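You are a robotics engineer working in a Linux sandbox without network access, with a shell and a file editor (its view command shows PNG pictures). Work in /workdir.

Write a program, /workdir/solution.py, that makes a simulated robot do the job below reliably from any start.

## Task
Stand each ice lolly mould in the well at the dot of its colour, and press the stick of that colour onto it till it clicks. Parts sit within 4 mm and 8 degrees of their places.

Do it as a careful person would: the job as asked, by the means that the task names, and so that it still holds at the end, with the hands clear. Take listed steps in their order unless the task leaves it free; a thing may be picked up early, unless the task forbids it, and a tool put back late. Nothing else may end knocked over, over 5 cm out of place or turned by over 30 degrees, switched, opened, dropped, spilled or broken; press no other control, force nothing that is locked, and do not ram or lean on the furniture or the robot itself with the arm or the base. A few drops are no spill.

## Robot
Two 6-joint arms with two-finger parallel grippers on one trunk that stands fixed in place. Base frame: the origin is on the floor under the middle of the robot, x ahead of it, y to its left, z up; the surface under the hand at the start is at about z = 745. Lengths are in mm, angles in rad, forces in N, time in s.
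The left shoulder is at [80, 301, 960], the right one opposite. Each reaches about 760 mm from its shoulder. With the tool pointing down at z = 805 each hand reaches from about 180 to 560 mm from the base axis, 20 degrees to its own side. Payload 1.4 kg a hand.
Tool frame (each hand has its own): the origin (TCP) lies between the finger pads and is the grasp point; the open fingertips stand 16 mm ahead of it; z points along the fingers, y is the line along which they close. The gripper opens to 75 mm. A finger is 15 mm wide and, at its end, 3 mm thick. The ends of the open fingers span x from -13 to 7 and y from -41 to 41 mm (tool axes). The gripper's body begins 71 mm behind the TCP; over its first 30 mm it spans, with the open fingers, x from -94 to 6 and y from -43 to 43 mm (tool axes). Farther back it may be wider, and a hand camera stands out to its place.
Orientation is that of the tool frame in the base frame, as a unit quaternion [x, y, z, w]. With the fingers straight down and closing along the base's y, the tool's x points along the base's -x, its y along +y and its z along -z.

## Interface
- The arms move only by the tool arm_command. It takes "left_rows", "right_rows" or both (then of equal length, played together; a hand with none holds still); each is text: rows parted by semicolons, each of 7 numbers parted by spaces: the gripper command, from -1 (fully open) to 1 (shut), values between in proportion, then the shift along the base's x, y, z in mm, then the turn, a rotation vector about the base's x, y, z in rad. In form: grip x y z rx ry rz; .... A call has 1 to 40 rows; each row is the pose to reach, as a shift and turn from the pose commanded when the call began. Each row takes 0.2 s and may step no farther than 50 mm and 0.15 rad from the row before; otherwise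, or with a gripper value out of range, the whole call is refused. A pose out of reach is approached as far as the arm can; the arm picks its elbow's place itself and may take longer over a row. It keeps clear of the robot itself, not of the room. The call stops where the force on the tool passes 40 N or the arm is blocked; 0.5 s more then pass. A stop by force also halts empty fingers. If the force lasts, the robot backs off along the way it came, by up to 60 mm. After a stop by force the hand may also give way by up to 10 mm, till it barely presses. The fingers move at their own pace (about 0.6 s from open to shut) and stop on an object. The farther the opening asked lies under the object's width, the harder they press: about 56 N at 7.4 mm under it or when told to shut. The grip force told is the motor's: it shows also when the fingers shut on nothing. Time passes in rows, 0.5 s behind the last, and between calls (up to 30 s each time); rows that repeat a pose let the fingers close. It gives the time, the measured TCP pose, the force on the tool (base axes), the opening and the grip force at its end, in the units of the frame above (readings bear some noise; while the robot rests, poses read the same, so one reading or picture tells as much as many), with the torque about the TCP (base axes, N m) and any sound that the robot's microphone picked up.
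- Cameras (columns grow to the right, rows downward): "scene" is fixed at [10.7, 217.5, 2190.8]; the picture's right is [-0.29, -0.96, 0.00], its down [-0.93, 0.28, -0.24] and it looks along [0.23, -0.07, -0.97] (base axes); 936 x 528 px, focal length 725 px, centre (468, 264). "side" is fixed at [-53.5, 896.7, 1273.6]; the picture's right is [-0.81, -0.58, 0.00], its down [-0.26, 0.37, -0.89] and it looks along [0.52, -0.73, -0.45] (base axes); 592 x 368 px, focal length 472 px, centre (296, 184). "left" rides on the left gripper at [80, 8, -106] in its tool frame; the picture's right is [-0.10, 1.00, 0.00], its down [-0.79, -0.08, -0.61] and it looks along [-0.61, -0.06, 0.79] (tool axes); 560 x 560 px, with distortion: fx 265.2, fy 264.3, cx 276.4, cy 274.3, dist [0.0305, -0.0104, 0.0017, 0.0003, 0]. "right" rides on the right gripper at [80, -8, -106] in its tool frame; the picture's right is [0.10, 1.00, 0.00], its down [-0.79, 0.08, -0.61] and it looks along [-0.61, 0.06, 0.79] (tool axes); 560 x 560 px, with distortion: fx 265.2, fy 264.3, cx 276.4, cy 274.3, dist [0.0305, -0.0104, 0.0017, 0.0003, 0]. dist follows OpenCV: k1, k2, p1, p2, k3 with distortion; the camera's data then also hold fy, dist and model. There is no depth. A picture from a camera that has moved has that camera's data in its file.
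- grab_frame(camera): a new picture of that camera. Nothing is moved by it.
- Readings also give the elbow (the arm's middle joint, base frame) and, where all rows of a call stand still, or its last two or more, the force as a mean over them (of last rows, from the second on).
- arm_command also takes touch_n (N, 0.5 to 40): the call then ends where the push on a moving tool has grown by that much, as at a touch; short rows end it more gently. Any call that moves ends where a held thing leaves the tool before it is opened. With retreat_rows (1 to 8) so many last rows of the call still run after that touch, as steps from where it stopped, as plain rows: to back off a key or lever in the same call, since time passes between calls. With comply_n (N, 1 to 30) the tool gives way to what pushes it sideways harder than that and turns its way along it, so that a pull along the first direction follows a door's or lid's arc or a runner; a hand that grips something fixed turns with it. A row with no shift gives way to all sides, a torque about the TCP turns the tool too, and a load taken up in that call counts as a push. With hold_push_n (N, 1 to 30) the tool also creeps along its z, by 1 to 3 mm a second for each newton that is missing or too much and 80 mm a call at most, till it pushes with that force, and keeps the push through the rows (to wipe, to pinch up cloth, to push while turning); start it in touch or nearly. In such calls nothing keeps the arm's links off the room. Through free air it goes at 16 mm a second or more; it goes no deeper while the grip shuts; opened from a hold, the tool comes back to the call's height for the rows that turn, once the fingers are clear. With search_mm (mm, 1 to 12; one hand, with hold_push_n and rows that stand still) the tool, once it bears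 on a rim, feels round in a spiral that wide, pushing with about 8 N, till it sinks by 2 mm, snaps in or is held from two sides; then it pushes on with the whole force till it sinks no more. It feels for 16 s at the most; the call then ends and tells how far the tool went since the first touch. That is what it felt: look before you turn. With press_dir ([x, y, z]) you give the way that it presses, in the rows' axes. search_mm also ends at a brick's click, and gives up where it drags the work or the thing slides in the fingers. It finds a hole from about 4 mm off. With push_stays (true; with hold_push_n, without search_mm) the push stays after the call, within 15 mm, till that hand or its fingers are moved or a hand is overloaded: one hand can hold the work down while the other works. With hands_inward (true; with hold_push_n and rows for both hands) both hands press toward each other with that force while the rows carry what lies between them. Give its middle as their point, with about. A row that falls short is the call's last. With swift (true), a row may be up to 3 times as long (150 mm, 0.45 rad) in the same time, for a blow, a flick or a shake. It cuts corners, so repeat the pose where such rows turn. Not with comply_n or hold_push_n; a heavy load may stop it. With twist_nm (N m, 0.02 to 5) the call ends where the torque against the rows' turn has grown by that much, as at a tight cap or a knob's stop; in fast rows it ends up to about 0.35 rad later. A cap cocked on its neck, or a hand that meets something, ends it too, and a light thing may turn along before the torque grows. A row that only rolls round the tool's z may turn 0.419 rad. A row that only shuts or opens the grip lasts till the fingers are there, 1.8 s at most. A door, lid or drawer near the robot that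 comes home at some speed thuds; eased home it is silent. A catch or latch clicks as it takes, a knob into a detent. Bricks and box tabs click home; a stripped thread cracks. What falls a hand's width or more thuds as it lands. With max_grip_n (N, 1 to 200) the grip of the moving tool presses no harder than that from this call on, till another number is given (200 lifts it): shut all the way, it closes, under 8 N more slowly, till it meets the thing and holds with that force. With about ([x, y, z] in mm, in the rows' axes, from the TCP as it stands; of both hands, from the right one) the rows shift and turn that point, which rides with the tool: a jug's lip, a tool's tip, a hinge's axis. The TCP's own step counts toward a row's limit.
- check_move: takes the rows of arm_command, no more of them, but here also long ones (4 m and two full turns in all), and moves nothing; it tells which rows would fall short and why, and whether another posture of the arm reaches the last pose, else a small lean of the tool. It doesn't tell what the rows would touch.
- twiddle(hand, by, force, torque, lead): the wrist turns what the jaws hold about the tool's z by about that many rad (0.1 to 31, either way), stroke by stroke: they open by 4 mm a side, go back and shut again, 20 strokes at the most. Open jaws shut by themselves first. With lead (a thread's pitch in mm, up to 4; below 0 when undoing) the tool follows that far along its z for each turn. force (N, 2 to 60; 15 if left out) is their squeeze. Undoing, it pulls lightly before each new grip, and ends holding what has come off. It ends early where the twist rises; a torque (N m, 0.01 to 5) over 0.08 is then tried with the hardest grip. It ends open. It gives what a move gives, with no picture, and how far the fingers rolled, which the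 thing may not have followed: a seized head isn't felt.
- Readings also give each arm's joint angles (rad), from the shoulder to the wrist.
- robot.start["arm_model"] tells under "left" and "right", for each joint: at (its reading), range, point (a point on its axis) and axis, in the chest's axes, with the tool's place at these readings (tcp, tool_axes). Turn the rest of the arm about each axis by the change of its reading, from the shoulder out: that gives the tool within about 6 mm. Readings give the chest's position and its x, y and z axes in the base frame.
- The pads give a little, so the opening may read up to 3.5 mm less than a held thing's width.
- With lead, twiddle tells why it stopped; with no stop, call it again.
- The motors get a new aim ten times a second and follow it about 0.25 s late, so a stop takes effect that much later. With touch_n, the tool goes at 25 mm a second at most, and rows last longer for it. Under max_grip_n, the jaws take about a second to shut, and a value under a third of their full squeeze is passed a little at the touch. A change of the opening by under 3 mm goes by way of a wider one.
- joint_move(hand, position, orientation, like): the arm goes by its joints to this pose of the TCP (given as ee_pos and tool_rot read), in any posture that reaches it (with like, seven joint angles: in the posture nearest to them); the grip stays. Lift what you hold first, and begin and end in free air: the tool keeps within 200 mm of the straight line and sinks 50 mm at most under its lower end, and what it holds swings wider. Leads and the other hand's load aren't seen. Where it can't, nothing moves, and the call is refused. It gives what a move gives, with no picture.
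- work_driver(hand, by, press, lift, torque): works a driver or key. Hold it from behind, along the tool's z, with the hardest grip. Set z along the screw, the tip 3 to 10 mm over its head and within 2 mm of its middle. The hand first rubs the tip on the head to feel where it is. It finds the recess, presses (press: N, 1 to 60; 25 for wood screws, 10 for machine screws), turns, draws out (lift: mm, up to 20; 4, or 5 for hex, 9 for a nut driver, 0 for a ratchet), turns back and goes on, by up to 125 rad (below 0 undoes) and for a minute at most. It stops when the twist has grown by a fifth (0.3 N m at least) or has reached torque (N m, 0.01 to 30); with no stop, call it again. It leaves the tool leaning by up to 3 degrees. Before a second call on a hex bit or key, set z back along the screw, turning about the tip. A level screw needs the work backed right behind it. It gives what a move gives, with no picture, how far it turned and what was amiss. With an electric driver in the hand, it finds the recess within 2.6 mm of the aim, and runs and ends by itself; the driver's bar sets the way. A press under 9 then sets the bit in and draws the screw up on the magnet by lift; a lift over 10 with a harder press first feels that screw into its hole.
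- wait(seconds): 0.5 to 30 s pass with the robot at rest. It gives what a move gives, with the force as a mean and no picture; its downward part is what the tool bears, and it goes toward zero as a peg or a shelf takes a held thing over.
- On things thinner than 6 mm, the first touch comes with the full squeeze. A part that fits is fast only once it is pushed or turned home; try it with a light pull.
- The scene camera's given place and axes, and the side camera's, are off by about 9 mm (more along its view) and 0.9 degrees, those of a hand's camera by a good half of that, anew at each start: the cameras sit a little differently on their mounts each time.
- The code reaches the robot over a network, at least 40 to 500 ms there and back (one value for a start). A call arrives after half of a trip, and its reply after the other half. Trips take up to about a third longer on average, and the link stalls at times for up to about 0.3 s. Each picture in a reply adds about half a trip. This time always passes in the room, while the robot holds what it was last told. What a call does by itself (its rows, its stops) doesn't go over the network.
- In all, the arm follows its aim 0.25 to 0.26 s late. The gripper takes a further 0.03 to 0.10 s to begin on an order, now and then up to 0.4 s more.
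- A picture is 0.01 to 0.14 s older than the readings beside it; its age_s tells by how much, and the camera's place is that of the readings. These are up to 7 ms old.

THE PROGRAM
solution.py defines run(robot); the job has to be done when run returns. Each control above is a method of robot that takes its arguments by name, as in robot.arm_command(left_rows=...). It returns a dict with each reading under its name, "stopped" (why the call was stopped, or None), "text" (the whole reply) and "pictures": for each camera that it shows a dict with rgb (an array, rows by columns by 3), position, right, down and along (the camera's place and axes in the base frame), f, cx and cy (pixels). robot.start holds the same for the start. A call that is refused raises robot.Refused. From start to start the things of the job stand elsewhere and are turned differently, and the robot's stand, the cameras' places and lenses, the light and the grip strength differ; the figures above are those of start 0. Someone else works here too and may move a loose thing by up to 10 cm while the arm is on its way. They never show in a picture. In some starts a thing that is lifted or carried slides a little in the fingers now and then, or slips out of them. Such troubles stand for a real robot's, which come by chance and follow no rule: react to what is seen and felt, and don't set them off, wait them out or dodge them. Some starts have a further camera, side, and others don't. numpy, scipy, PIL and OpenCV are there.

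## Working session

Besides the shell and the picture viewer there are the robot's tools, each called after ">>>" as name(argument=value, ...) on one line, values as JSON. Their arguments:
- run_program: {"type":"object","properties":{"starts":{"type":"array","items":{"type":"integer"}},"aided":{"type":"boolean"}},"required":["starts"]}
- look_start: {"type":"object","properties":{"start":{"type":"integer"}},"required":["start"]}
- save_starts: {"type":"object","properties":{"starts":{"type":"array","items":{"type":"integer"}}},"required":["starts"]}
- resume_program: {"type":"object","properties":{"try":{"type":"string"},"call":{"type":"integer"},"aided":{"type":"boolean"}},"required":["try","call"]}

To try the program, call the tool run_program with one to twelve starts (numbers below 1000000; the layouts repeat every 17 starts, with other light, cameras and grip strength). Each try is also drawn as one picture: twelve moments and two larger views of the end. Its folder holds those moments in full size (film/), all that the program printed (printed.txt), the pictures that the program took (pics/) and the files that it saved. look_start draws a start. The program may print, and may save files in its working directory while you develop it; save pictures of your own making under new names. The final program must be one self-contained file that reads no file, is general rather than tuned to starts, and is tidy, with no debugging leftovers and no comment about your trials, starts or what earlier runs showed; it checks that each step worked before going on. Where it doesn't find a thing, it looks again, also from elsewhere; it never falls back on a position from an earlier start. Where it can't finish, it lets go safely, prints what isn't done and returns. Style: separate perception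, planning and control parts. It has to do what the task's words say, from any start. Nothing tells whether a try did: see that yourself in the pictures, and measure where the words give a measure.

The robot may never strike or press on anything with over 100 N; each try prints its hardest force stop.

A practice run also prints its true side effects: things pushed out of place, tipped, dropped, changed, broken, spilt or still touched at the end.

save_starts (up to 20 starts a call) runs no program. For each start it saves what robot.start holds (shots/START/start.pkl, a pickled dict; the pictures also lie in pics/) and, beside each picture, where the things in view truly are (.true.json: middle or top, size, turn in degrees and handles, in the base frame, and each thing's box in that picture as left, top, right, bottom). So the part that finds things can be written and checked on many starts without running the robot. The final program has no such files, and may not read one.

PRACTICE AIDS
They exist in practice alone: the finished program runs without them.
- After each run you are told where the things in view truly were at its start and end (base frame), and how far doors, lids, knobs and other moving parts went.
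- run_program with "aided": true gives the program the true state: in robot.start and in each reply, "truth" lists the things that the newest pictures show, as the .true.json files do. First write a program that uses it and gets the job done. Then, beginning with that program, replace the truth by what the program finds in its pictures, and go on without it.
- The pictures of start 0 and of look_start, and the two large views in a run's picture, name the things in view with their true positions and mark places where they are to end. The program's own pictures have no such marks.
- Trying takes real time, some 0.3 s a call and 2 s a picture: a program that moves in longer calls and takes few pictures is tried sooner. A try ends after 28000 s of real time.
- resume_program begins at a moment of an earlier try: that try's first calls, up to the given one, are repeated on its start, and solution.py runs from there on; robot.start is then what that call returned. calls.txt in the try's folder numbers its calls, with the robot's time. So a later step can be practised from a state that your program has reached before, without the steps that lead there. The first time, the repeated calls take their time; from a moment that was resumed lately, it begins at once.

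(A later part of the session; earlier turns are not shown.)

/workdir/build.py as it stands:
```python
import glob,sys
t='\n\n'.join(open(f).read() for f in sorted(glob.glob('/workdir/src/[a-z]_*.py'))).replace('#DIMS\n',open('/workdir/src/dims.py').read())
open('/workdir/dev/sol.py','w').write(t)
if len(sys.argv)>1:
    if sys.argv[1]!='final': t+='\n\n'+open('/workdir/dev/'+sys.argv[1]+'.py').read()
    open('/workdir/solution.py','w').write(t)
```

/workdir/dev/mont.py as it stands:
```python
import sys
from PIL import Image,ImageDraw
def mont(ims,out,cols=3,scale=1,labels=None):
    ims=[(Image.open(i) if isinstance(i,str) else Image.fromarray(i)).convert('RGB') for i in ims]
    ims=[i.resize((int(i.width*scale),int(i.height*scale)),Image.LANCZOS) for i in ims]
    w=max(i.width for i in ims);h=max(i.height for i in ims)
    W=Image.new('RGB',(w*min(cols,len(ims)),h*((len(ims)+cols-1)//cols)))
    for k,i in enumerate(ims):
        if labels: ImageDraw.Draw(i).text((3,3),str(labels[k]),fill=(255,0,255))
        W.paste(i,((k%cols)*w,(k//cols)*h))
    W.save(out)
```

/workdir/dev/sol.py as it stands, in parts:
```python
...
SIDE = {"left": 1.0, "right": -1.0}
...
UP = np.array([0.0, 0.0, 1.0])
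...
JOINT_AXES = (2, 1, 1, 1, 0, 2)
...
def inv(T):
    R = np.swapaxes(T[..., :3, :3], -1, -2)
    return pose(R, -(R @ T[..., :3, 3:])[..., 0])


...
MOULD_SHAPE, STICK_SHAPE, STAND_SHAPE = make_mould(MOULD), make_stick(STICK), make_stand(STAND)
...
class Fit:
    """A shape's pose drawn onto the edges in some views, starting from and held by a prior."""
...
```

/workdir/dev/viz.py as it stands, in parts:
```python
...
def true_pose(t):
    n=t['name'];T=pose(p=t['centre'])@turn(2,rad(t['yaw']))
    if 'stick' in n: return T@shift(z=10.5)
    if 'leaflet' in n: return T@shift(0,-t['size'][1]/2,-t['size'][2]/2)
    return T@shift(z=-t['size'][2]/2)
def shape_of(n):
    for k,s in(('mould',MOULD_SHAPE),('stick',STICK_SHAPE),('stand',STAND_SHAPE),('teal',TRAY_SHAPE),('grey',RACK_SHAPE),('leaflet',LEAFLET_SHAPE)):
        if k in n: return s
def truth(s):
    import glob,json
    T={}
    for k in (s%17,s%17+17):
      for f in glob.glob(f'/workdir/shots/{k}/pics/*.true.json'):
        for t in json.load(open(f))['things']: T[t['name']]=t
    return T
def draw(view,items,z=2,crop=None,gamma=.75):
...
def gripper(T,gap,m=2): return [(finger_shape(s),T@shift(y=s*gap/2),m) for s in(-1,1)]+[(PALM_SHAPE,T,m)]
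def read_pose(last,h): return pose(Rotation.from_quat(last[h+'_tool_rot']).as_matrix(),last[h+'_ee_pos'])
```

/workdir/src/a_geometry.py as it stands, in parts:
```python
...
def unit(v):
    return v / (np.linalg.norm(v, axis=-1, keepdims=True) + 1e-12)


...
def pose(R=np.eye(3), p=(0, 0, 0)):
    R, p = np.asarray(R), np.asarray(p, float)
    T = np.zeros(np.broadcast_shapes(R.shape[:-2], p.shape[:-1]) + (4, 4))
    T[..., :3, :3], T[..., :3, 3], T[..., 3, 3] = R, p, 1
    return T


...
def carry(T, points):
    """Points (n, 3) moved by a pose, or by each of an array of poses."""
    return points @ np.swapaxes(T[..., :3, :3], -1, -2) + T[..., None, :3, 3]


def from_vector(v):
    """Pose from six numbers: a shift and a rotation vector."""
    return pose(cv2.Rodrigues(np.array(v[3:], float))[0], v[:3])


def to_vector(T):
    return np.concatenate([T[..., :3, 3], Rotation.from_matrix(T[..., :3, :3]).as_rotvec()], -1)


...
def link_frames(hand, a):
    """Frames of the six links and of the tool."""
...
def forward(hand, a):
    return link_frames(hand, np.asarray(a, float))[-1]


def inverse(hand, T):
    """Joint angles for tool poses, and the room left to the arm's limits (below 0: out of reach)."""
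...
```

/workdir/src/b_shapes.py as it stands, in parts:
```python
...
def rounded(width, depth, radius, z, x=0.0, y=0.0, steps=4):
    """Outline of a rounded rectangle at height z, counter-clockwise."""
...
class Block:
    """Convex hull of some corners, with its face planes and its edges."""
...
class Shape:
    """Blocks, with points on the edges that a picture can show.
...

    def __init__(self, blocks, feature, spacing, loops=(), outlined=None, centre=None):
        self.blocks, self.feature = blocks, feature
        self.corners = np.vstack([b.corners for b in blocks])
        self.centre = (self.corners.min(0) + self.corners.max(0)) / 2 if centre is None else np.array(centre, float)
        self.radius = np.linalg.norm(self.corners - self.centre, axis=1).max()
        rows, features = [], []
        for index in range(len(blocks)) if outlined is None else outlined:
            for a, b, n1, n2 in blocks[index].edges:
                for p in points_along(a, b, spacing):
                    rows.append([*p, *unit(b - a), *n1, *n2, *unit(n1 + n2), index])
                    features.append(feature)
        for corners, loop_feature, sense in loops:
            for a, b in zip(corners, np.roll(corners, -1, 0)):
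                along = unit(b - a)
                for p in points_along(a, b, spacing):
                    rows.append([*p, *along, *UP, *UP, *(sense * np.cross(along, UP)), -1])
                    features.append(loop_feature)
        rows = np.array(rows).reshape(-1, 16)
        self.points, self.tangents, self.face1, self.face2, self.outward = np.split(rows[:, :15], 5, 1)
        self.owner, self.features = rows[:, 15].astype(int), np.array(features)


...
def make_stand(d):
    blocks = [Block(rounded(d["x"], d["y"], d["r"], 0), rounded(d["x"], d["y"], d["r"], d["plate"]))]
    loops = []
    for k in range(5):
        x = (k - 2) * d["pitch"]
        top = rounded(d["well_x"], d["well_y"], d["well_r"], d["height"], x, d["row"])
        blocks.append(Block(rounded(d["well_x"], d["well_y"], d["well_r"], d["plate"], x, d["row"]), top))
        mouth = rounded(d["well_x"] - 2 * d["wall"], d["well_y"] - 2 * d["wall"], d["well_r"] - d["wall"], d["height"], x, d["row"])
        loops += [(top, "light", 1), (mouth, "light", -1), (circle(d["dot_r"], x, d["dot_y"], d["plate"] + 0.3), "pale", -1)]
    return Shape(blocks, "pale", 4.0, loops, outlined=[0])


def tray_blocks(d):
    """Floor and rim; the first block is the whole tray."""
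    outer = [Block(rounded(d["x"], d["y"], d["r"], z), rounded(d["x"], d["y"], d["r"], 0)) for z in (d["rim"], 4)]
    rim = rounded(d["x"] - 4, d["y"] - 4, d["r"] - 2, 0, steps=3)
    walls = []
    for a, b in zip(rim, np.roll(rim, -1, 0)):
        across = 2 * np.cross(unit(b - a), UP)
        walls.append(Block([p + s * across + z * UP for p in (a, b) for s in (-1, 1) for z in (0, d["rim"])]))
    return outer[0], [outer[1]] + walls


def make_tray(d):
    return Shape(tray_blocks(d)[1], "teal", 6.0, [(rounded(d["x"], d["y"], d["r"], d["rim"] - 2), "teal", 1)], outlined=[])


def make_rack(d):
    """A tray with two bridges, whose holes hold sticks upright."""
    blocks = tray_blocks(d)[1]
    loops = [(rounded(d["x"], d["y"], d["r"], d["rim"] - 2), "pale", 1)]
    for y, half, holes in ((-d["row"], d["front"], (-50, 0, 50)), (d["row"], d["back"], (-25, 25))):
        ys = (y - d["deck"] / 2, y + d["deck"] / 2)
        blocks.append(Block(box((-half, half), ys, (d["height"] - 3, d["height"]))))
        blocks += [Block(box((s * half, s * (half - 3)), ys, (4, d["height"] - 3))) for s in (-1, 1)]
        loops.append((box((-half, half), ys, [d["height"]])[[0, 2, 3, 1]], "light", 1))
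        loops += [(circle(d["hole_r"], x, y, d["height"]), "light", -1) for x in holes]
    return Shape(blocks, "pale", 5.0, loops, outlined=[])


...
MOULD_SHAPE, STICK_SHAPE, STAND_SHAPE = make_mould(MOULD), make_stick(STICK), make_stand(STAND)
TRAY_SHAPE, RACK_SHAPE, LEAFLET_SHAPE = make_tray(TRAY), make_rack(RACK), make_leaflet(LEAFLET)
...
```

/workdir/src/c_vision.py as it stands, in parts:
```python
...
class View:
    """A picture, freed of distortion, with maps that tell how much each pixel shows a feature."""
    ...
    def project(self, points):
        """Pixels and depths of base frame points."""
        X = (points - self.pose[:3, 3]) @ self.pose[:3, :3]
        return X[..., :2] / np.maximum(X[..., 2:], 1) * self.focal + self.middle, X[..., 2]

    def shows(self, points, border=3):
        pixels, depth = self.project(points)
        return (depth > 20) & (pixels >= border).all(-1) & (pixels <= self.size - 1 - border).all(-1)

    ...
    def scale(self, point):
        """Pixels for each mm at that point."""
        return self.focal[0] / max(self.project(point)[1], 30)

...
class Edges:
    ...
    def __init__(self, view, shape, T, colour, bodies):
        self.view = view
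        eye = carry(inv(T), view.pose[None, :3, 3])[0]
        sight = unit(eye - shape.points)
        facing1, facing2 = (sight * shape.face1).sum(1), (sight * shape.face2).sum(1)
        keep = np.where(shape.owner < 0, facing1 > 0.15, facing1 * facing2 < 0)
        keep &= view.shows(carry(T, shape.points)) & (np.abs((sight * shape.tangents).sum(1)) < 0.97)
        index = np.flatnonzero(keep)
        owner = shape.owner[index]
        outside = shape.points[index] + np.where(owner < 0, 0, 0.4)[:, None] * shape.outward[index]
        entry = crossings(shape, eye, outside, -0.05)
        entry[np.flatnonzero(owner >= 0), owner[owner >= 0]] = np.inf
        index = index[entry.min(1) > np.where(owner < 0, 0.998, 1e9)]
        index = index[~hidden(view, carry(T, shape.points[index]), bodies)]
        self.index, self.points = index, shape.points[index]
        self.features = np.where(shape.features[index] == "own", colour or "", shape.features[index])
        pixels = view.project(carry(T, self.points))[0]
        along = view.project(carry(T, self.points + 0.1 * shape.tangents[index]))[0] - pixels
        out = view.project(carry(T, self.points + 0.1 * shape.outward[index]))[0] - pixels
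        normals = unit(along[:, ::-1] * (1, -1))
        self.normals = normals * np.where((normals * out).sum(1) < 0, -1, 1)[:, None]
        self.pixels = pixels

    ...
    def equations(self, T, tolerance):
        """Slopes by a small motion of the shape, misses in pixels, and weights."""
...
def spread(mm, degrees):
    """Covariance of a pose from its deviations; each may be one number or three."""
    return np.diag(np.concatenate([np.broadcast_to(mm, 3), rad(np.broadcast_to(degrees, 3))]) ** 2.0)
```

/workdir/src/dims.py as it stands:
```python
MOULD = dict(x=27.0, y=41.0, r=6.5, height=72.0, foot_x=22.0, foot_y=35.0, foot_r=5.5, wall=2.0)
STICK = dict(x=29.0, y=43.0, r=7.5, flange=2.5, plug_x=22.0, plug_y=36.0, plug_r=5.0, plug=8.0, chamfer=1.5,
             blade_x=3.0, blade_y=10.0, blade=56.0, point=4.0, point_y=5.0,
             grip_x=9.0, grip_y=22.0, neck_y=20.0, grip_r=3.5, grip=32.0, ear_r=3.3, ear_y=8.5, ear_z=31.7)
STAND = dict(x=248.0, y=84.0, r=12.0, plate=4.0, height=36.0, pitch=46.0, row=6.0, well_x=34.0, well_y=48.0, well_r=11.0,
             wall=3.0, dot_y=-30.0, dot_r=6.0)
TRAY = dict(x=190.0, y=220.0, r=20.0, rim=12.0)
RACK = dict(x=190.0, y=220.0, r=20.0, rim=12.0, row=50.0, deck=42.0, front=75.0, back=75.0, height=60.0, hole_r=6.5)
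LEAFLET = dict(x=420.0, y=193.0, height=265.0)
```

View /workdir/v/a.png

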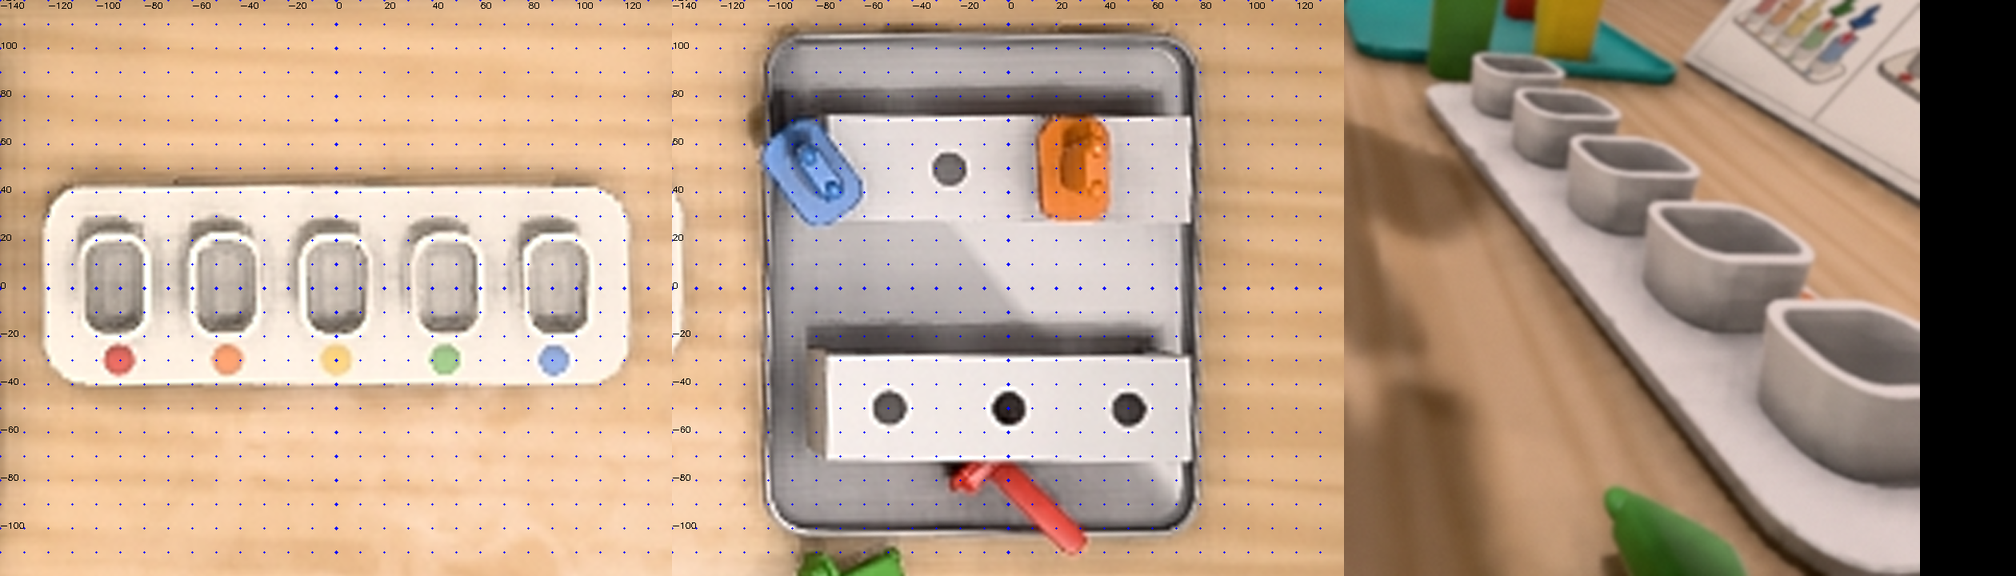

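```bash
cd /workdir; python3 - <<'E'
import re
s=open('src/dims.py').read()
s=s.replace('r=12.0, plate=4.0, height=36.0, pitch=46.0, row=6.0, well_x=34.0, well_y=48.0, well_r=11.0','r=20.0, plate=4.0, height=33.0, pitch=46.0, row=3.0, well_x=31.0, well_y=45.0, well_r=10.0').replace('deck=42.0, front=75.0, back=75.0, height=60.0, hole_r=6.5','deck=44.0, front=76.0, back=76.0, height=60.0, hole_r=7.0')
open('src/dims.py','w').write(s)
E
python3 build.py; cd dev; cat > ba.py <<'E'
from viz import *
from scipy.spatial import cKDTree
def ba(make,d,obs,sig,iters=4,minsup=.5,reaches=(5,3)):
    """obs: list of dict(view,T,colour,bodies)"""
    d0=dict(d);keys=[k for k in d if sig.get(k,3)>0]
    for it in range(iters):
        sh=make(d);D=[]
        for k in keys:
            s2=make({**d,k:d[k]+.02});j=cKDTree(np.c_[s2.points,s2.outward]).query(np.c_[sh.points,sh.outward])[1];dp=s2.points[j]-sh.points
            dp-=sh.tangents*(dp*sh.tangents).sum(1,keepdims=True);dp/=.02;dp[np.linalg.norm(dp,axis=1)>4]=0;D.append(dp)
        D=np.array(D);H=np.diag([1/sig.get(k,3)**2 for k in keys]);g=H@np.array([d0[k]-d[k] for k in keys]);S=[];R=[]
        for o in obs:
            f=Fit([o['view']],sh,o['T'],spread(20,8),o.get('colour'),o.get('bodies',()),reaches=reaches);o['T']=f.pose;o['fit']=f
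            if f.support<minsup or f.count<40: continue
            e=f.edges[0];J,m,w=e.equations(f.pose,2);K=np.einsum('kni,ni->nk',D[:,e.index],J[:,:3]);S.append(f.support);R.append(np.sqrt((w*m*m).sum()/w.sum()))
            A=J.T@(J*w[:,None])+np.eye(6)*1e-3;B=J.T@(K*w[:,None]);X=np.linalg.solve(A,B)
            H+=K.T@(K*w[:,None])-B.T@X;g+=K.T@(w*m)-X.T@(J.T@(w*m))
        st=np.linalg.solve(H,g)
        d={**d,**{k:float(d[k]+np.clip(x,-1.5,1.5)) for k,x in zip(keys,st)}}
    print(len(S),'sup %.2f rms %.2f'%(np.mean(S),np.mean(R)),{k:round(v,2) for k,v in d.items()})
    return d
def light(v):
    for k in('smooth','hsv','wood'): v.__dict__.pop(k,None)
    v.maps.clear()
def calviews(s,h):
    L,M=pickle.load(open(f'/workdir/runs/005_start{s}/log.pkl','rb'));out=[]
    for l in L:
        if l['cam']==h and l['tag']=='cal':
            v=View(h,l['pic']);v.robot=gripper(read_pose(l['last'],h),75,4);v.l=l;out.append(v)
    return out
def best_fit(v,sh,T,colour=None,bodies=(),n=6):
    rng=np.random.default_rng(0);best=None
    for k in range(n):
        f=Fit([v],sh,T@from_vector(rng.normal(size=6)*[10,10,5,0,0,.03]*(k>0)),spread(12,3),colour,bodies,reaches=(25,14,8,4,3))
        if best is None or f.support>best.support: best=f
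    return best
E
cat > t3.py <<'E'
from ba import *
out=[]
for name,h,make,d,sig in(('white lolly stand','left',make_stand,STAND,dict(x=.2,y=.2,pitch=.2)),('grey tray','right',make_rack,RACK,dict(row=.1))):
    obs=[]
    for s in(0,14):
        tr=truth(s)
        if s==0: tr['grey tray']=dict(name='grey tray',centre=[518,-22,775],yaw=-90,size=[190,220,60])
        if s==14: tr['grey tray']=dict(name='grey tray',centre=[511,-25,775],yaw=-90,size=[190,220,60])
        for v in calviews(s,h):
            bodies=[(MOULD_SHAPE,true_pose(t),3) for n,t in tr.items() if 'mould' in n]
            f=best_fit(v,shape_of(name),true_pose(tr[name]),None,bodies,4);obs.append(dict(view=v,T=f.pose,bodies=bodies))
    for k in range(2): d=ba(make,d,obs,sig,4,.5)
    print(np.round([o['fit'].support for o in obs],2))
    for o in obs[2::15]: out.append(draw(o['view'],[o['fit']],2,(o['view'].project(o['T'][:3,3])[0],160)))
mont(out,'/workdir/v/a.png',3)
E
time python3 t3.py
```

```text
44 sup 0.84 rms 0.36 {'x': 248.12, 'y': 83.55, 'r': 17.29, 'plate': 4.49, 'height': 30.43, 'pitch': 46.16, 'row': 0.14, 'well_x': 31.42, 'well_y': 45.46, 'well_r': 11.7, 'wall': 3.81, 'dot_y': -31.64, 'dot_r': 6.6}
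44 sup 0.84 rms 0.36 {'x': 248.14, 'y': 83.48, 'r': 17.26, 'plate': 4.52, 'height': 30.41, 'pitch': 46.17, 'row': 0.19, 'well_x': 31.43, 'well_y': 45.44, 'well_r': 11.7, 'wall': 3.81, 'dot_y': -31.62, 'dot_r': 6.6}
[0.89 0.89 0.92 0.92 0.84 0.9  0.83 0.82 0.88 0.88 0.86 0.89 0.91 0.91 0.9  0.92 0.85 0.91 0.87 0.85 0.89 0.93 0.77 0.8  0.73 0.82 0.75 0.8  0.77 0.73 0.81 0.82 0.78
 0.85 0.79 0.82 0.84 0.82 0.77 0.79 0.74 0.76 0.82 0.82]
41 sup 0.69 rms 0.54 {'x': 190.18, 'y': 218.91, 'r': 17.65, 'rim': 10.5, 'row': 49.71, 'deck': 45.37, 'front': 76.09, 'back': 75.95, 'height': 61.39, 'hole_r': 7.12}
41 sup 0.69 rms 0.53 {'x': 189.88, 'y': 218.28, 'r': 17.28, 'rim': 10.17, 'row': 49.63, 'deck': 45.36, 'front': 76.05, 'back': 75.88, 'height': 61.71, 'hole_r': 7.11}
[0.46 0.65 0.38 0.51 0.69 0.65 0.65 0.45 0.81 0.71 0.71 0.74 0.61 0.57 0.61 0.71 0.68 0.55 0.7  0.76 0.64 0.69 0.67 0.75 0.69 0.6  0.76 0.67 0.66 0.73 0.77 0.72 0.73
 0.73 0.62 0.65 0.65 0.76 0.68 0.69 0.74 0.76 0.7  0.75]
real	0m16.698s
user	0m16.427s
sys	0m0.836s
```

View /workdir/v/a.png

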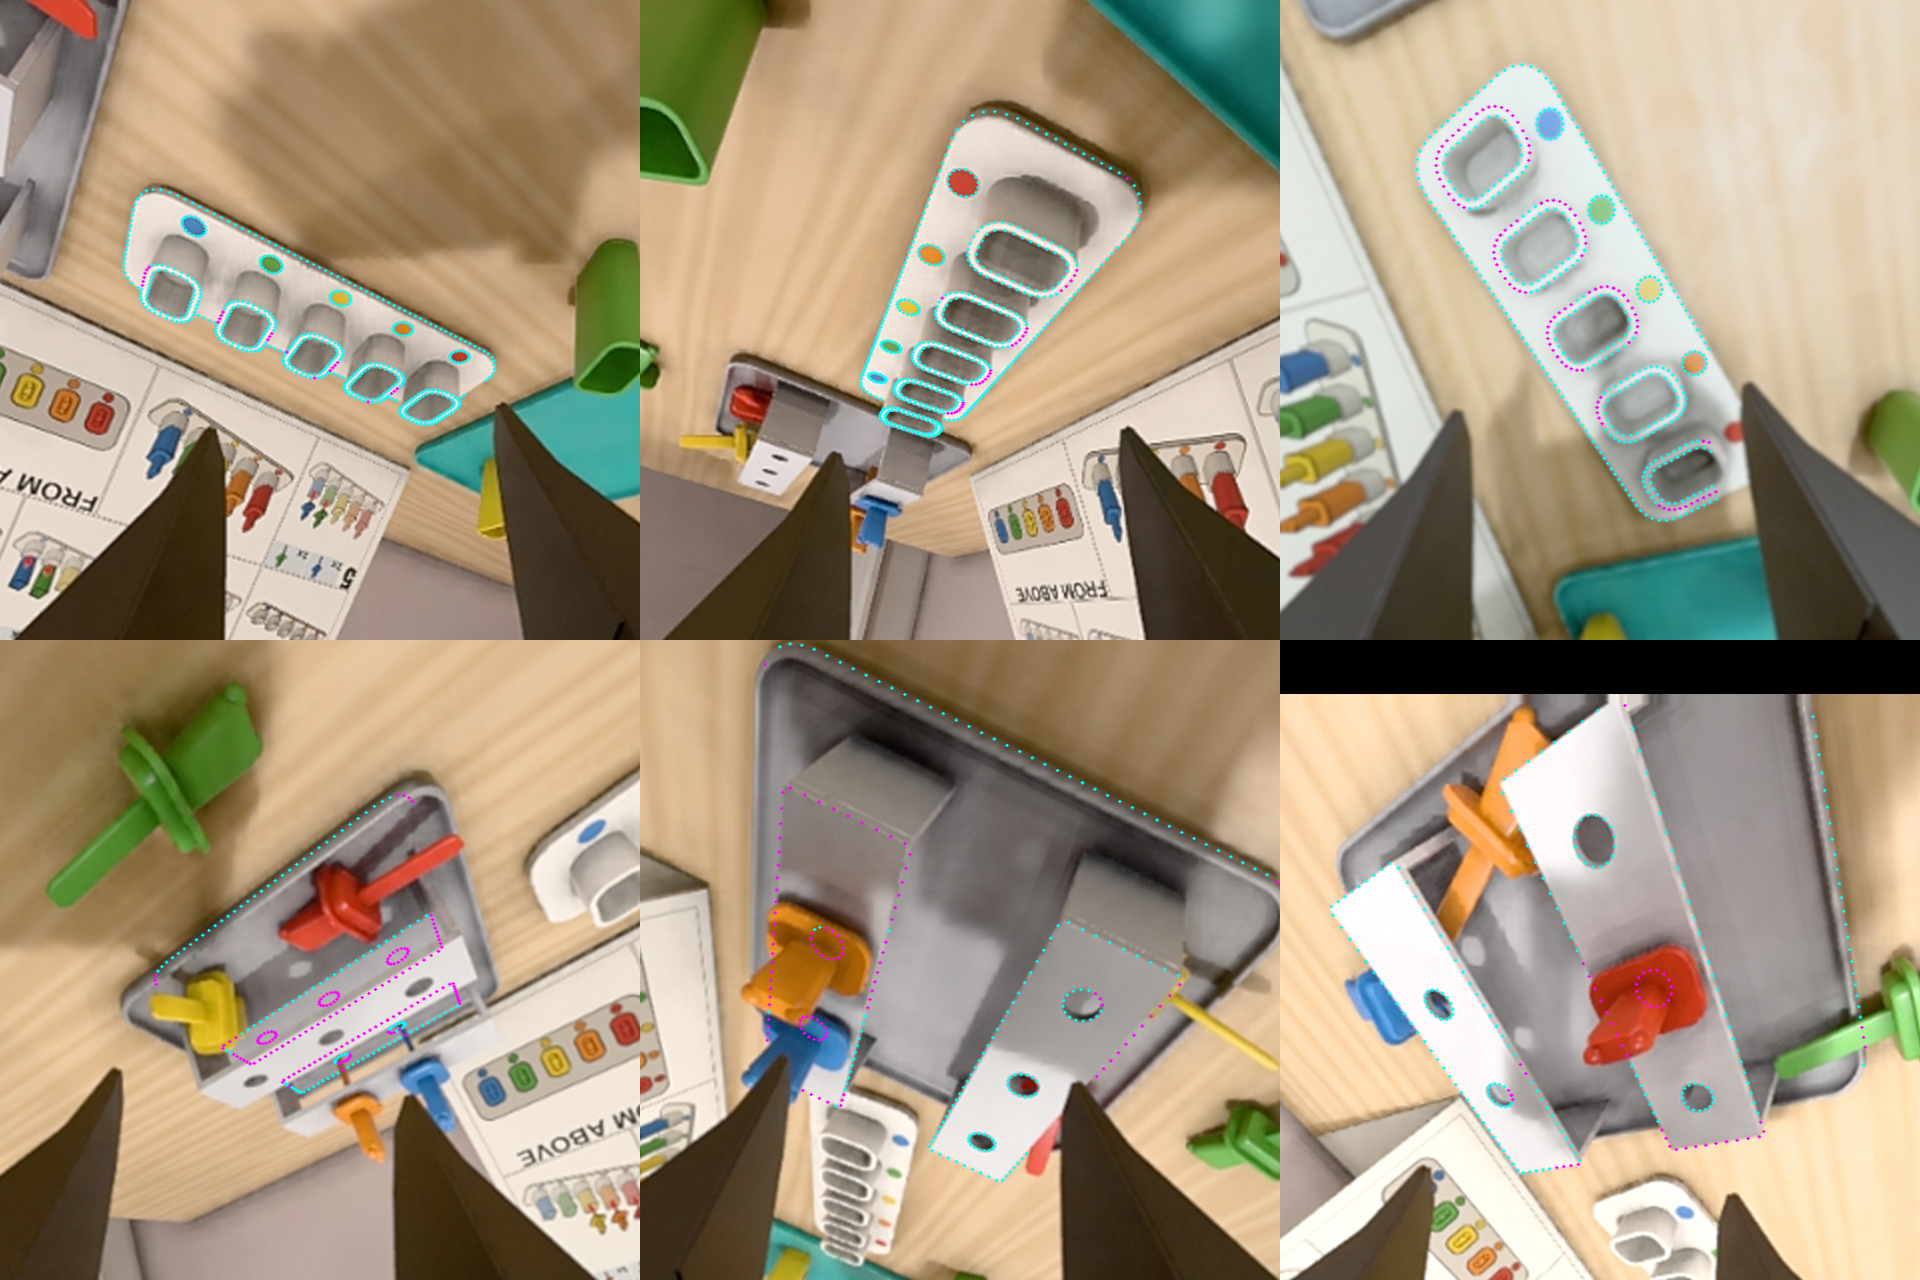

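```bash
cd /workdir; python3 - <<'E'
s=open('src/dims.py').read().split('\n')
i=[k for k,l in enumerate(s) if l.startswith('STAND')][0]
s[i:i+2]=['STAND = dict(x=248.1, y=83.5, r=17.3, base=1.5, plate=6.0, height=31.9, pitch=46.15, well_x=31.4, well_y=45.4, well_r=11.7,','             wall=3.8, dot_y=-31.6, dot_r=6.6)']
s='\n'.join(s).replace('r=20.0, rim=12.0','r=18.0, rim=11.0, flare=1.0')
open('src/dims.py','w').write(s)
s=open('src/b_shapes.py').read()
s=s.replace(', x, d["row"])',', x)').replace('d["r"], 0), rounded(d["x"], d["y"], d["r"], d["plate"]))]\n    loops = []','d["r"], d["base"]), rounded(d["x"], d["y"], d["r"], d["plate"]))]\n    loops = []')
s=s.replace('loops=(), outlined=None, centre=None)','loops=(), outlined=None)').replace(' / 2 if centre is None else np.array(centre, float)',' / 2')
s=s.replace('''        for index in range(len(blocks)) if outlined is None else outlined:
            for a, b, n1, n2 in blocks[index].edges:
''','''        for block in blocks if outlined is None else outlined:
            index = blocks.index(block) if block in blocks else len(blocks)
            for a, b, n1, n2 in block.edges:
''').replace('outlined=[0])','outlined=blocks[:1])')
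a=s.index('def tray_blocks');b=s.index('def make_rack')
s=s[:a]+'''def tray_blocks(d):
    """The hull of a tray, and the blocks of its floor and rim."""
    def outline(inset, z, steps=4):
        return rounded(d["x"] - 2 * inset, d["y"] - 2 * inset, d["r"] - inset, z, steps=steps)

    blocks = [Block(outline(5, 0), outline(5, 4))]
    rim = outline(3, 0, 3)
    for a, b in zip(rim, np.roll(rim, -1, 0)):
        across = 1.5 * np.cross(unit(b - a), UP)
        blocks.append(Block([p + s * across + z * UP for p in (a, b) for s in (-1, 1) for z in (3, d["rim"])]))
    return Block(outline(0, d["rim"]), outline(d["flare"], 1)), blocks


def make_tray(d):
    hull, blocks = tray_blocks(d)
    return Shape(blocks, "teal", 6.0, outlined=[hull])


'''+s[b:]
s=s.replace('''    blocks = tray_blocks(d)[1]
    loops = [(rounded(d["x"], d["y"], d["r"], d["rim"] - 2), "pale", 1)]
''','''    hull, blocks = tray_blocks(d)
    loops = []
''').replace('5.0, loops, outlined=[])','5.0, loops, outlined=[hull])')
open('src/b_shapes.py','w').write(s)
s=open('src/c_vision.py').read()
s=s.replace('''        entry[np.flatnonzero(owner >= 0), owner[owner >= 0]] = np.inf
''','''        entry[owner[:, None] == np.arange(len(shape.blocks))] = np.inf
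''')
open('src/c_vision.py','w').write(s)
E
python3 build.py; cd dev; cat > t3.py <<'E'
from ba import *
out=[];rec={}
def tr_of(s):
    tr=truth(s)
    tr['grey tray']=dict(name='grey tray',centre=[518,-22,775] if s!=14 else [511,-25,775],yaw=-90,size=[190,220,60]);return tr
for s in(0,14,17):
  tr=tr_of(s)
  for name,h in(('white lolly stand','left'),('grey tray','right')):
    obs=[];mo=[];to=[]
    for v in calviews(s,h):
        bodies=[(MOULD_SHAPE,true_pose(t),3) for n,t in tr.items() if 'mould' in n]+[(STICK_SHAPE,true_pose(t),4) for n,t in tr.items() if 'stick' in n and t['tilt']==0]
        T=true_pose(tr[name]);f=best_fit(v,shape_of(name),T,None,bodies,8);obs.append(dict(view=v,T=f.pose,bodies=bodies))
    if h=='right': ba(make_rack,RACK,obs,dict(row=.1),5,.65)
    else: ba(make_stand,STAND,obs,dict(x=.2,y=.2,pitch=.2,plate=.01),1,.65)
    print(np.round([o['fit'].support for o in obs],2))
    rec[s,h]=[dict(rel=inv(o['view'].pose)@o['T'],info=o['fit'].information,sup=o['fit'].support,cam=o['view'].pose,T=T,last=o['view'].l['last'],move=o['view'].l['move']) for o in obs]
    if h=='left':
      for o in obs:
        v=o['view'];v.pose=T@inv(o['T'])@v.pose
        for n,t in tr.items():
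            if 'mould' in n and v.shows(true_pose(t)[:3,3]+36*UP,30) and v.scale(true_pose(t)[:3,3])>1:
                f=best_fit(v,MOULD_SHAPE,true_pose(t),n.split()[0],[],2);mo.append(dict(view=v,T=f.pose,colour=n.split()[0],t=true_pose(t)))
        f=best_fit(v,TRAY_SHAPE,true_pose(tr['teal tray']),None,o['bodies'],1);to.append(dict(view=v,T=f.pose,bodies=o['bodies']))
      ba(make_mould,MOULD,mo,dict(height=.02),5,.8);ba(make_tray,TRAY,to,dict(x=.3,y=.3),5,.8)
      print('mould offsets',np.median([o['T'][:3,3]-o['t'][:3,3] for o in mo if o['fit'].support>.8],0))
pickle.dump(rec,open('calrec.pkl','wb'))
E
time python3 t3.py
```

```text
22 sup 0.88 rms 0.34 {'x': 248.16, 'y': 83.31, 'r': 17.08, 'base': 1.55, 'plate': 6.0, 'height': 32.07, 'pitch': 46.2, 'well_x': 31.11, 'well_y': 45.2, 'well_r': 11.49, 'wall': 3.46, 'dot_y': -31.74, 'dot_r': 6.77}
[0.89 0.89 0.92 0.92 0.84 0.9  0.83 0.82 0.88 0.88 0.86 0.89 0.91 0.91 0.9  0.92 0.85 0.91 0.87 0.85 0.89 0.93]
13 sup 0.93 rms 0.35 {'x': 27.32, 'y': 41.63, 'r': 7.65, 'height': 72.0, 'foot_x': 19.81, 'foot_y': 33.7, 'foot_r': 6.67, 'wall': 2.39}
10 sup 0.96 rms 0.30 {'x': 190.0, 'y': 220.0, 'r': 19.04, 'rim': 8.17, 'flare': 2.45}
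mould offsets [-0.8   1.91 -7.56]
16 sup 0.75 rms 0.50 {'x': 189.9, 'y': 218.79, 'r': 17.28, 'rim': 5.5, 'flare': 0.34, 'row': 49.45, 'deck': 45.29, 'front': 76.36, 'back': 76.3, 'height': 54.81, 'hole_r': 7.15}
[0.39 0.71 0.54 0.54 0.78 0.76 0.65 0.44 0.84 0.8  0.75 0.8  0.67 0.64 0.67 0.75 0.72 0.69 0.8  0.82 0.7  0.79]
22 sup 0.79 rms 0.38 {'x': 248.0, 'y': 83.84, 'r': 17.45, 'base': 1.32, 'plate': 6.0, 'height': 31.91, 'pitch': 46.09, 'well_x': 31.82, 'well_y': 45.91, 'well_r': 12.01, 'wall': 4.22, 'dot_y': -31.66, 'dot_r': 6.42}
[0.77 0.81 0.73 0.82 0.75 0.8  0.77 0.73 0.81 0.82 0.78 0.85 0.79 0.82 0.84 0.82 0.77 0.79 0.74 0.76 0.82 0.82]
12 sup 0.94 rms 0.36 {'x': 27.54, 'y': 41.49, 'r': 7.95, 'height': 72.0, 'foot_x': 18.5, 'foot_y': 34.09, 'foot_r': 5.06, 'wall': 2.65}
7 sup 0.97 rms 0.25 {'x': 190.0, 'y': 220.0, 'r': 17.0, 'rim': 7.43, 'flare': -0.29}
mould offsets [-1.15  0.13 -6.58]
22 sup 0.77 rms 0.45 {'x': 189.75, 'y': 219.8, 'r': 17.14, 'rim': 9.75, 'flare': 1.02, 'row': 49.93, 'deck': 45.11, 'front': 75.99, 'back': 75.94, 'height': 59.38, 'hole_r': 7.11}
[0.72 0.81 0.77 0.69 0.83 0.79 0.71 0.73 0.82 0.77 0.79 0.78 0.67 0.75 0.76 0.85 0.75 0.75 0.79 0.84 0.75 0.8 ]
22 sup 0.82 rms 0.39 {'x': 247.95, 'y': 83.98, 'r': 17.5, 'base': 2.01, 'plate': 6.0, 'height': 31.99, 'pitch': 46.08, 'well_x': 31.79, 'well_y': 45.88, 'well_r': 11.98, 'wall': 4.22, 'dot_y': -31.66, 'dot_r': 6.38}
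[0.8  0.83 0.81 0.88 0.76 0.84 0.8  0.74 0.82 0.82 0.8  0.85 0.83 0.85 0.86 0.85 0.78 0.83 0.79 0.79 0.86 0.86]
17 sup 0.93 rms 0.37 {'x': 26.9, 'y': 40.76, 'r': 7.56, 'height': 72.0, 'foot_x': 19.7, 'foot_y': 33.54, 'foot_r': 6.36, 'wall': 2.49}
10 sup 0.97 rms 0.23 {'x': 190.0, 'y': 220.01, 'r': 18.92, 'rim': 7.82, 'flare': 1.1}
mould offsets [-0.87  1.23 -4.61]
16 sup 0.75 rms 0.50 {'x': 190.3, 'y': 219.61, 'r': 17.61, 'rim': 4.3, 'flare': 0.12, 'row': 49.48, 'deck': 45.41, 'front': 76.37, 'back': 76.4, 'height': 53.49, 'hole_r': 7.14}
[0.35 0.74 0.29 0.5  0.76 0.8  0.63 0.49 0.86 0.77 0.72 0.8  0.68 0.45 0.67 0.74 0.71 0.66 0.74 0.86 0.69 0.76]
real	0m31.485s
user	0m31.599s
sys	0m0.592s
```

```bash
cd /workdir; python3 - <<'E'
s=open('src/dims.py').read()
s=s.replace('x=248.1, y=83.5, r=17.3, base=1.5, plate=6.0, height=31.9, pitch=46.15, well_x=31.4, well_y=45.4, well_r=11.7','x=248.0, y=83.7, r=17.3, base=5.6, plate=10.0, height=36.0, pitch=46.1, well_x=31.5, well_y=45.6, well_r=11.8')
s=s.replace('r=6.5, height=72.0, foot_x=22.0, foot_y=35.0, foot_r=5.5, wall=2.0','r=7.6, height=72.0, foot_x=19.5, foot_y=33.5, foot_r=6.0, wall=2.4').replace('rim=11.0','rim=10.0').replace('deck=44.0','deck=45.0')
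open('src/dims.py','w').write(s)
E
python3 build.py; cd dev; cat > t4.py <<'E'
from viz import *
from scipy.optimize import least_squares
rec=pickle.load(open('calrec.pkl','rb'))
def mount(h):
    s=SIDE[h];A=np.array([[-.0995*s,.995,0],[-.79,-.079*s,-.61],[-.607,-.061*s,.792]]).T
    return pose(Rotation.from_matrix(A).as_matrix(),(80,8*s,-106))
MASS=[(1,(0,0,132),1.2),(2,(120,0,50),.9),(3,(30,0,-50),.45),(4,(0,0,0),.35),(5,(0,0,-50),.65)]
def torque(h,a):
    F=link_frames(h,a);t=np.zeros(6)
    for k,c,m in MASS:
        p=carry(F[k],np.array([c],float))[0]
        for j in range(k+1): t[j]+=np.cross(p-F[j][:3,3],[0,0,-9.81*m])@F[j][:3,JOINT_AXES[j]]/1000
    return t
for (s,h),R in rec.items():
    L,M=pickle.load(open(f'/workdir/runs/005_start{s}/log.pkl','rb'))
    R=[r for r in R if r['sup']>.69]
    A=[inverse(h,read_pose(r['last'],h))[0] for r in R];tq=np.array([torque(h,a) for a in A])
    lag=np.array([inverse(h,M[r['move']-1]['cmd'])[0]-a for r,a in zip(R,A)]);sg=np.tanh(lag/.003)
    if s==0: print('mount',to_vector(inv(mount(h))@inv(read_pose(R[0]['last'],h))@R[0]['cam']),np.mean([to_vector(inv(read_pose(r['last'],h))@r['cam']) for r in R],0)*[1,1,1,1000,1000,1000])
    def res(x,use,full=False):
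        o=[]
        for r,a,t,g in zip(R,A,tq,sg):
            d=x[:6]+use[0]*x[6:12]*t+use[1]*x[12:18]*g+use[2]*x[30:36]*np.tanh(t/.1)
            C=forward(h,a+d)@mount(h)@from_vector(x[18:24]);e=to_vector(inv(C@r['rel'])@r['T']@from_vector(x[24:30]))
            o.append(e/[.7,.7,.7,.006,.004,.004])
        if full: return np.array(o)*[.7,.7,.7,.006*57,.004*57,.004*57]
        return np.r_[np.ravel(o),x[:18]/.05,x[18:24]/[4,4,4,.01,.01,.01],x[24:30]/[2,2,6,.01,.01,.015],x[30:]/.03]
    for use in((0,0,0),(1,0,0),(1,1,0),(1,1,1)):
        f=least_squares(res,np.zeros(36),args=(use,),x_scale=np.r_[[.01]*18,[1,1,1,.01,.01,.01]*2,[.01]*6],loss='soft_l1',f_scale=2);x=f.x
        print(s,h,len(R),use,'rms',res(x,use,True).std(0))
        if use[1]: print('   off',x[:6]*1000,'sag',x[6:12]*1000,'lash',x[12:18]*1000,'\n   gl',x[30:]*1000,'mount',x[18:21],x[21:24]*57,'obj',x[24:27])
print(tq.mean(0),tq.std(0))
E
time python3 t4.py
```

```text
mount [-0.39 -0.26  0.95 -0.   -0.   -0.  ] [  79.54    7.56 -105.19 -496.37 -546.43 1601.52]
0 left 22 (0, 0, 0) rms [0.88 0.65 0.49 0.17 0.12 0.15]
0 left 22 (1, 0, 0) rms [0.92 0.63 0.46 0.18 0.12 0.14]
0 left 22 (1, 1, 0) rms [0.48 0.46 0.36 0.18 0.11 0.09]
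   off [-3.57 12.54  9.8  19.45 12.36 -9.65] sag [-0.   -0.59 -3.04  7.71 -8.63  0.  ] lash [-2.57 -0.98 -0.38  0.19 -0.02 -0.44] 
   gl [0. 0. 0. 0. 0. 0.] mount [-3.22  0.04  0.57] [-0.07  0.1   0.28] obj [-0.59 -3.18  2.65]
0 left 22 (1, 1, 1) rms [0.47 0.39 0.36 0.17 0.11 0.09]
   off [-4.08 10.26  4.03  7.82 13.16 -9.8 ] sag [  0.    -0.62  -2.08   5.71 -16.65   0.  ] lash [-2.63 -0.92 -0.36  0.12 -0.19 -0.49] 
   gl [ 0.    3.68  1.45 11.93  1.81  0.  ] mount [-3.25  0.03  0.6 ] [-0.06  0.1   0.28] obj [-0.64 -3.36  1.95]
mount [-1.16  1.15  0.43  0.    0.    0.  ] [  79.73   -8.55 -106.15 -534.43 -482.48 1415.9 ]
0 right 13 (0, 0, 0) rms [1.01 0.53 0.98 0.45 0.21 0.22]
0 right 13 (1, 0, 0) rms [0.94 0.54 0.83 0.43 0.2  0.23]
0 right 13 (1, 1, 0) rms [0.6  0.55 0.77 0.42 0.19 0.12]
   off [-29.3   24.72 -22.16  66.69  41.73  -9.19] sag [ 0.   -0.27  1.52  1.35 -0.94  0.  ] lash [-3.51 -0.84  1.43  1.7  -2.1  -1.41] 
   gl [0. 0. 0. 0. 0. 0.] mount [-3.18 -0.03  2.53] [-0.39  0.04  0.23] obj [ 1.45 -9.09  0.89]
0 right 13 (1, 1, 1) rms [0.56 0.53 0.79 0.42 0.19 0.12]
   off [-30.09  20.04 -17.45  48.16  42.24  -8.12] sag [  0.    -0.41   1.37   2.09 -17.24   0.  ] lash [-3.58 -0.77  1.63  1.89 -1.65 -1.36] 
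   gl [ 0.    7.12 -6.22 18.65  4.1   0.  ] mount [-3.18 -0.19  2.67] [-0.37  0.05  0.23] obj [ 1.42 -8.46  0.86]
14 left 22 (0, 0, 0) rms [1.   0.48 0.44 0.17 0.09 0.19]
14 left 22 (1, 0, 0) rms [0.96 0.5  0.36 0.15 0.09 0.2 ]
14 left 22 (1, 1, 0) rms [0.58 0.38 0.28 0.14 0.08 0.11]
   off [  5.9   -5.66  26.94 -13.43 -16.79   2.73] sag [-0.    1.02 -5.19  8.64 13.96  0.  ] lash [-2.55 -0.66 -0.17 -0.26  0.44 -0.14] 
   gl [0. 0. 0. 0. 0. 0.] mount [-5.04 -1.24 -1.59] [-0.14  0.41  0.59] obj [0.03 0.85 1.89]
14 left 22 (1, 1, 1) rms [0.57 0.32 0.27 0.13 0.08 0.12]
   off [  5.54  -3.21  18.9  -21.75 -16.09   2.68] sag [-0.    0.96 -4.85  7.53  5.1  -0.  ] lash [-2.55 -0.64 -0.2  -0.3   0.28 -0.17] 
   gl [-0.   -1.16  6.73  8.23  1.93  0.  ] mount [-5.07 -1.26 -1.54] [-0.13  0.41  0.59] obj [-0.01  0.79  1.37]
14 right 20 (0, 0, 0) rms [0.79 0.58 0.4  0.13 0.15 0.21]
14 right 20 (1, 0, 0) rms [0.72 0.62 0.3  0.15 0.14 0.21]
14 right 20 (1, 1, 0) rms [0.58 0.51 0.27 0.13 0.13 0.15]
   off [ -6.43 -12.36  20.44 -24.25  19.93 -38.58] sag [ 0.    1.41 -2.2   3.46  9.62 -0.  ] lash [-2.18 -0.41 -0.09 -0.32 -0.71 -1.99] 
   gl [0. 0. 0. 0. 0. 0.] mount [4.28 0.05 5.72] [-0.8  -0.34 -0.38] obj [-1.44  2.   -1.3 ]
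14 right 20 (1, 1, 1) rms [0.57 0.49 0.27 0.13 0.13 0.15]
   off [ -6.4   -9.66  16.79 -14.88  20.05 -38.12] sag [-0.    1.45 -2.58  4.24  4.83 -0.  ] lash [-2.06 -0.43 -0.09 -0.29 -0.59 -2.05] 
   gl [-0.   -3.47  5.99 -9.93  1.25  0.  ] mount [ 4.27 -0.    5.77] [-0.8  -0.34 -0.38] obj [-1.42  2.01 -1.3 ]
17 left 22 (0, 0, 0) rms [0.92 0.62 0.45 0.17 0.11 0.2 ]
17 left 22 (1, 0, 0) rms [0.97 0.55 0.45 0.17 0.1  0.2 ]
17 left 22 (1, 1, 0) rms [0.47 0.36 0.25 0.17 0.1  0.11]
   off [ -3.15   8.82  -5.91  17.08  11.91 -11.33] sag [-0.   -0.15  0.82  5.9  -0.48  0.  ] lash [-3.03 -0.93  0.03 -0.01 -0.05 -0.58] 
   gl [0. 0. 0. 0. 0. 0.] mount [ 2.   -1.8  -9.24] [ 0.39 -0.31 -0.33] obj [-0.73 -3.56  1.35]
17 left 22 (1, 1, 1) rms [0.47 0.34 0.25 0.17 0.1  0.11]
   off [ -3.35   7.    -6.09  12.89  12.22 -11.36] sag [-0.   -0.16  1.31  5.02 -3.14  0.  ] lash [-3.05 -0.9   0.04 -0.04 -0.11 -0.6 ] 
   gl [-0.    2.51 -2.19  4.39  0.64  0.  ] mount [ 1.98 -1.82 -9.22] [ 0.39 -0.31 -0.33] obj [-0.75 -3.63  1.02]
17 right 12 (0, 0, 0) rms [0.92 0.61 0.83 0.47 0.24 0.21]
17 right 12 (1, 0, 0) rms [0.95 0.64 0.76 0.47 0.25 0.21]
17 right 12 (1, 1, 0) rms [0.62 0.41 0.66 0.43 0.22 0.1 ]
   off [-33.96  27.4  -10.59  58.57  42.25 -14.36] sag [  0.     0.24  -2.62  13.45 -29.44  -0.  ] lash [-4.48 -2.02 -0.17 -0.09 -5.64 -0.55] 
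   gl [0. 0. 0. 0. 0. 0.] mount [-0.5  -8.3   3.13] [-0.14  0.08  0.14] obj [ 0.95 -4.48  1.5 ]
17 right 12 (1, 1, 1) rms [0.61 0.41 0.64 0.42 0.19 0.1 ]
   off [-34.56  21.97  -6.01  33.79  43.39 -16.51] sag [ 0.   -0.02 -2.87 11.38  2.32  0.  ] lash [ -3.68  -2.26  -0.33   0.02 -12.35  -0.7 ] 
   gl [  0.     7.79  -2.16  22.57 -14.3    0.  ] mount [-0.55 -8.54  3.18] [-0.12  0.08  0.15] obj [ 0.74 -3.72  1.34]
[ 0.    9.6   5.25  0.56 -0.03 -0.  ] [0.   0.62 0.15 0.17 0.18 0.  ]
real	0m30.843s
user	0m30.825s
sys	0m0.168s
```

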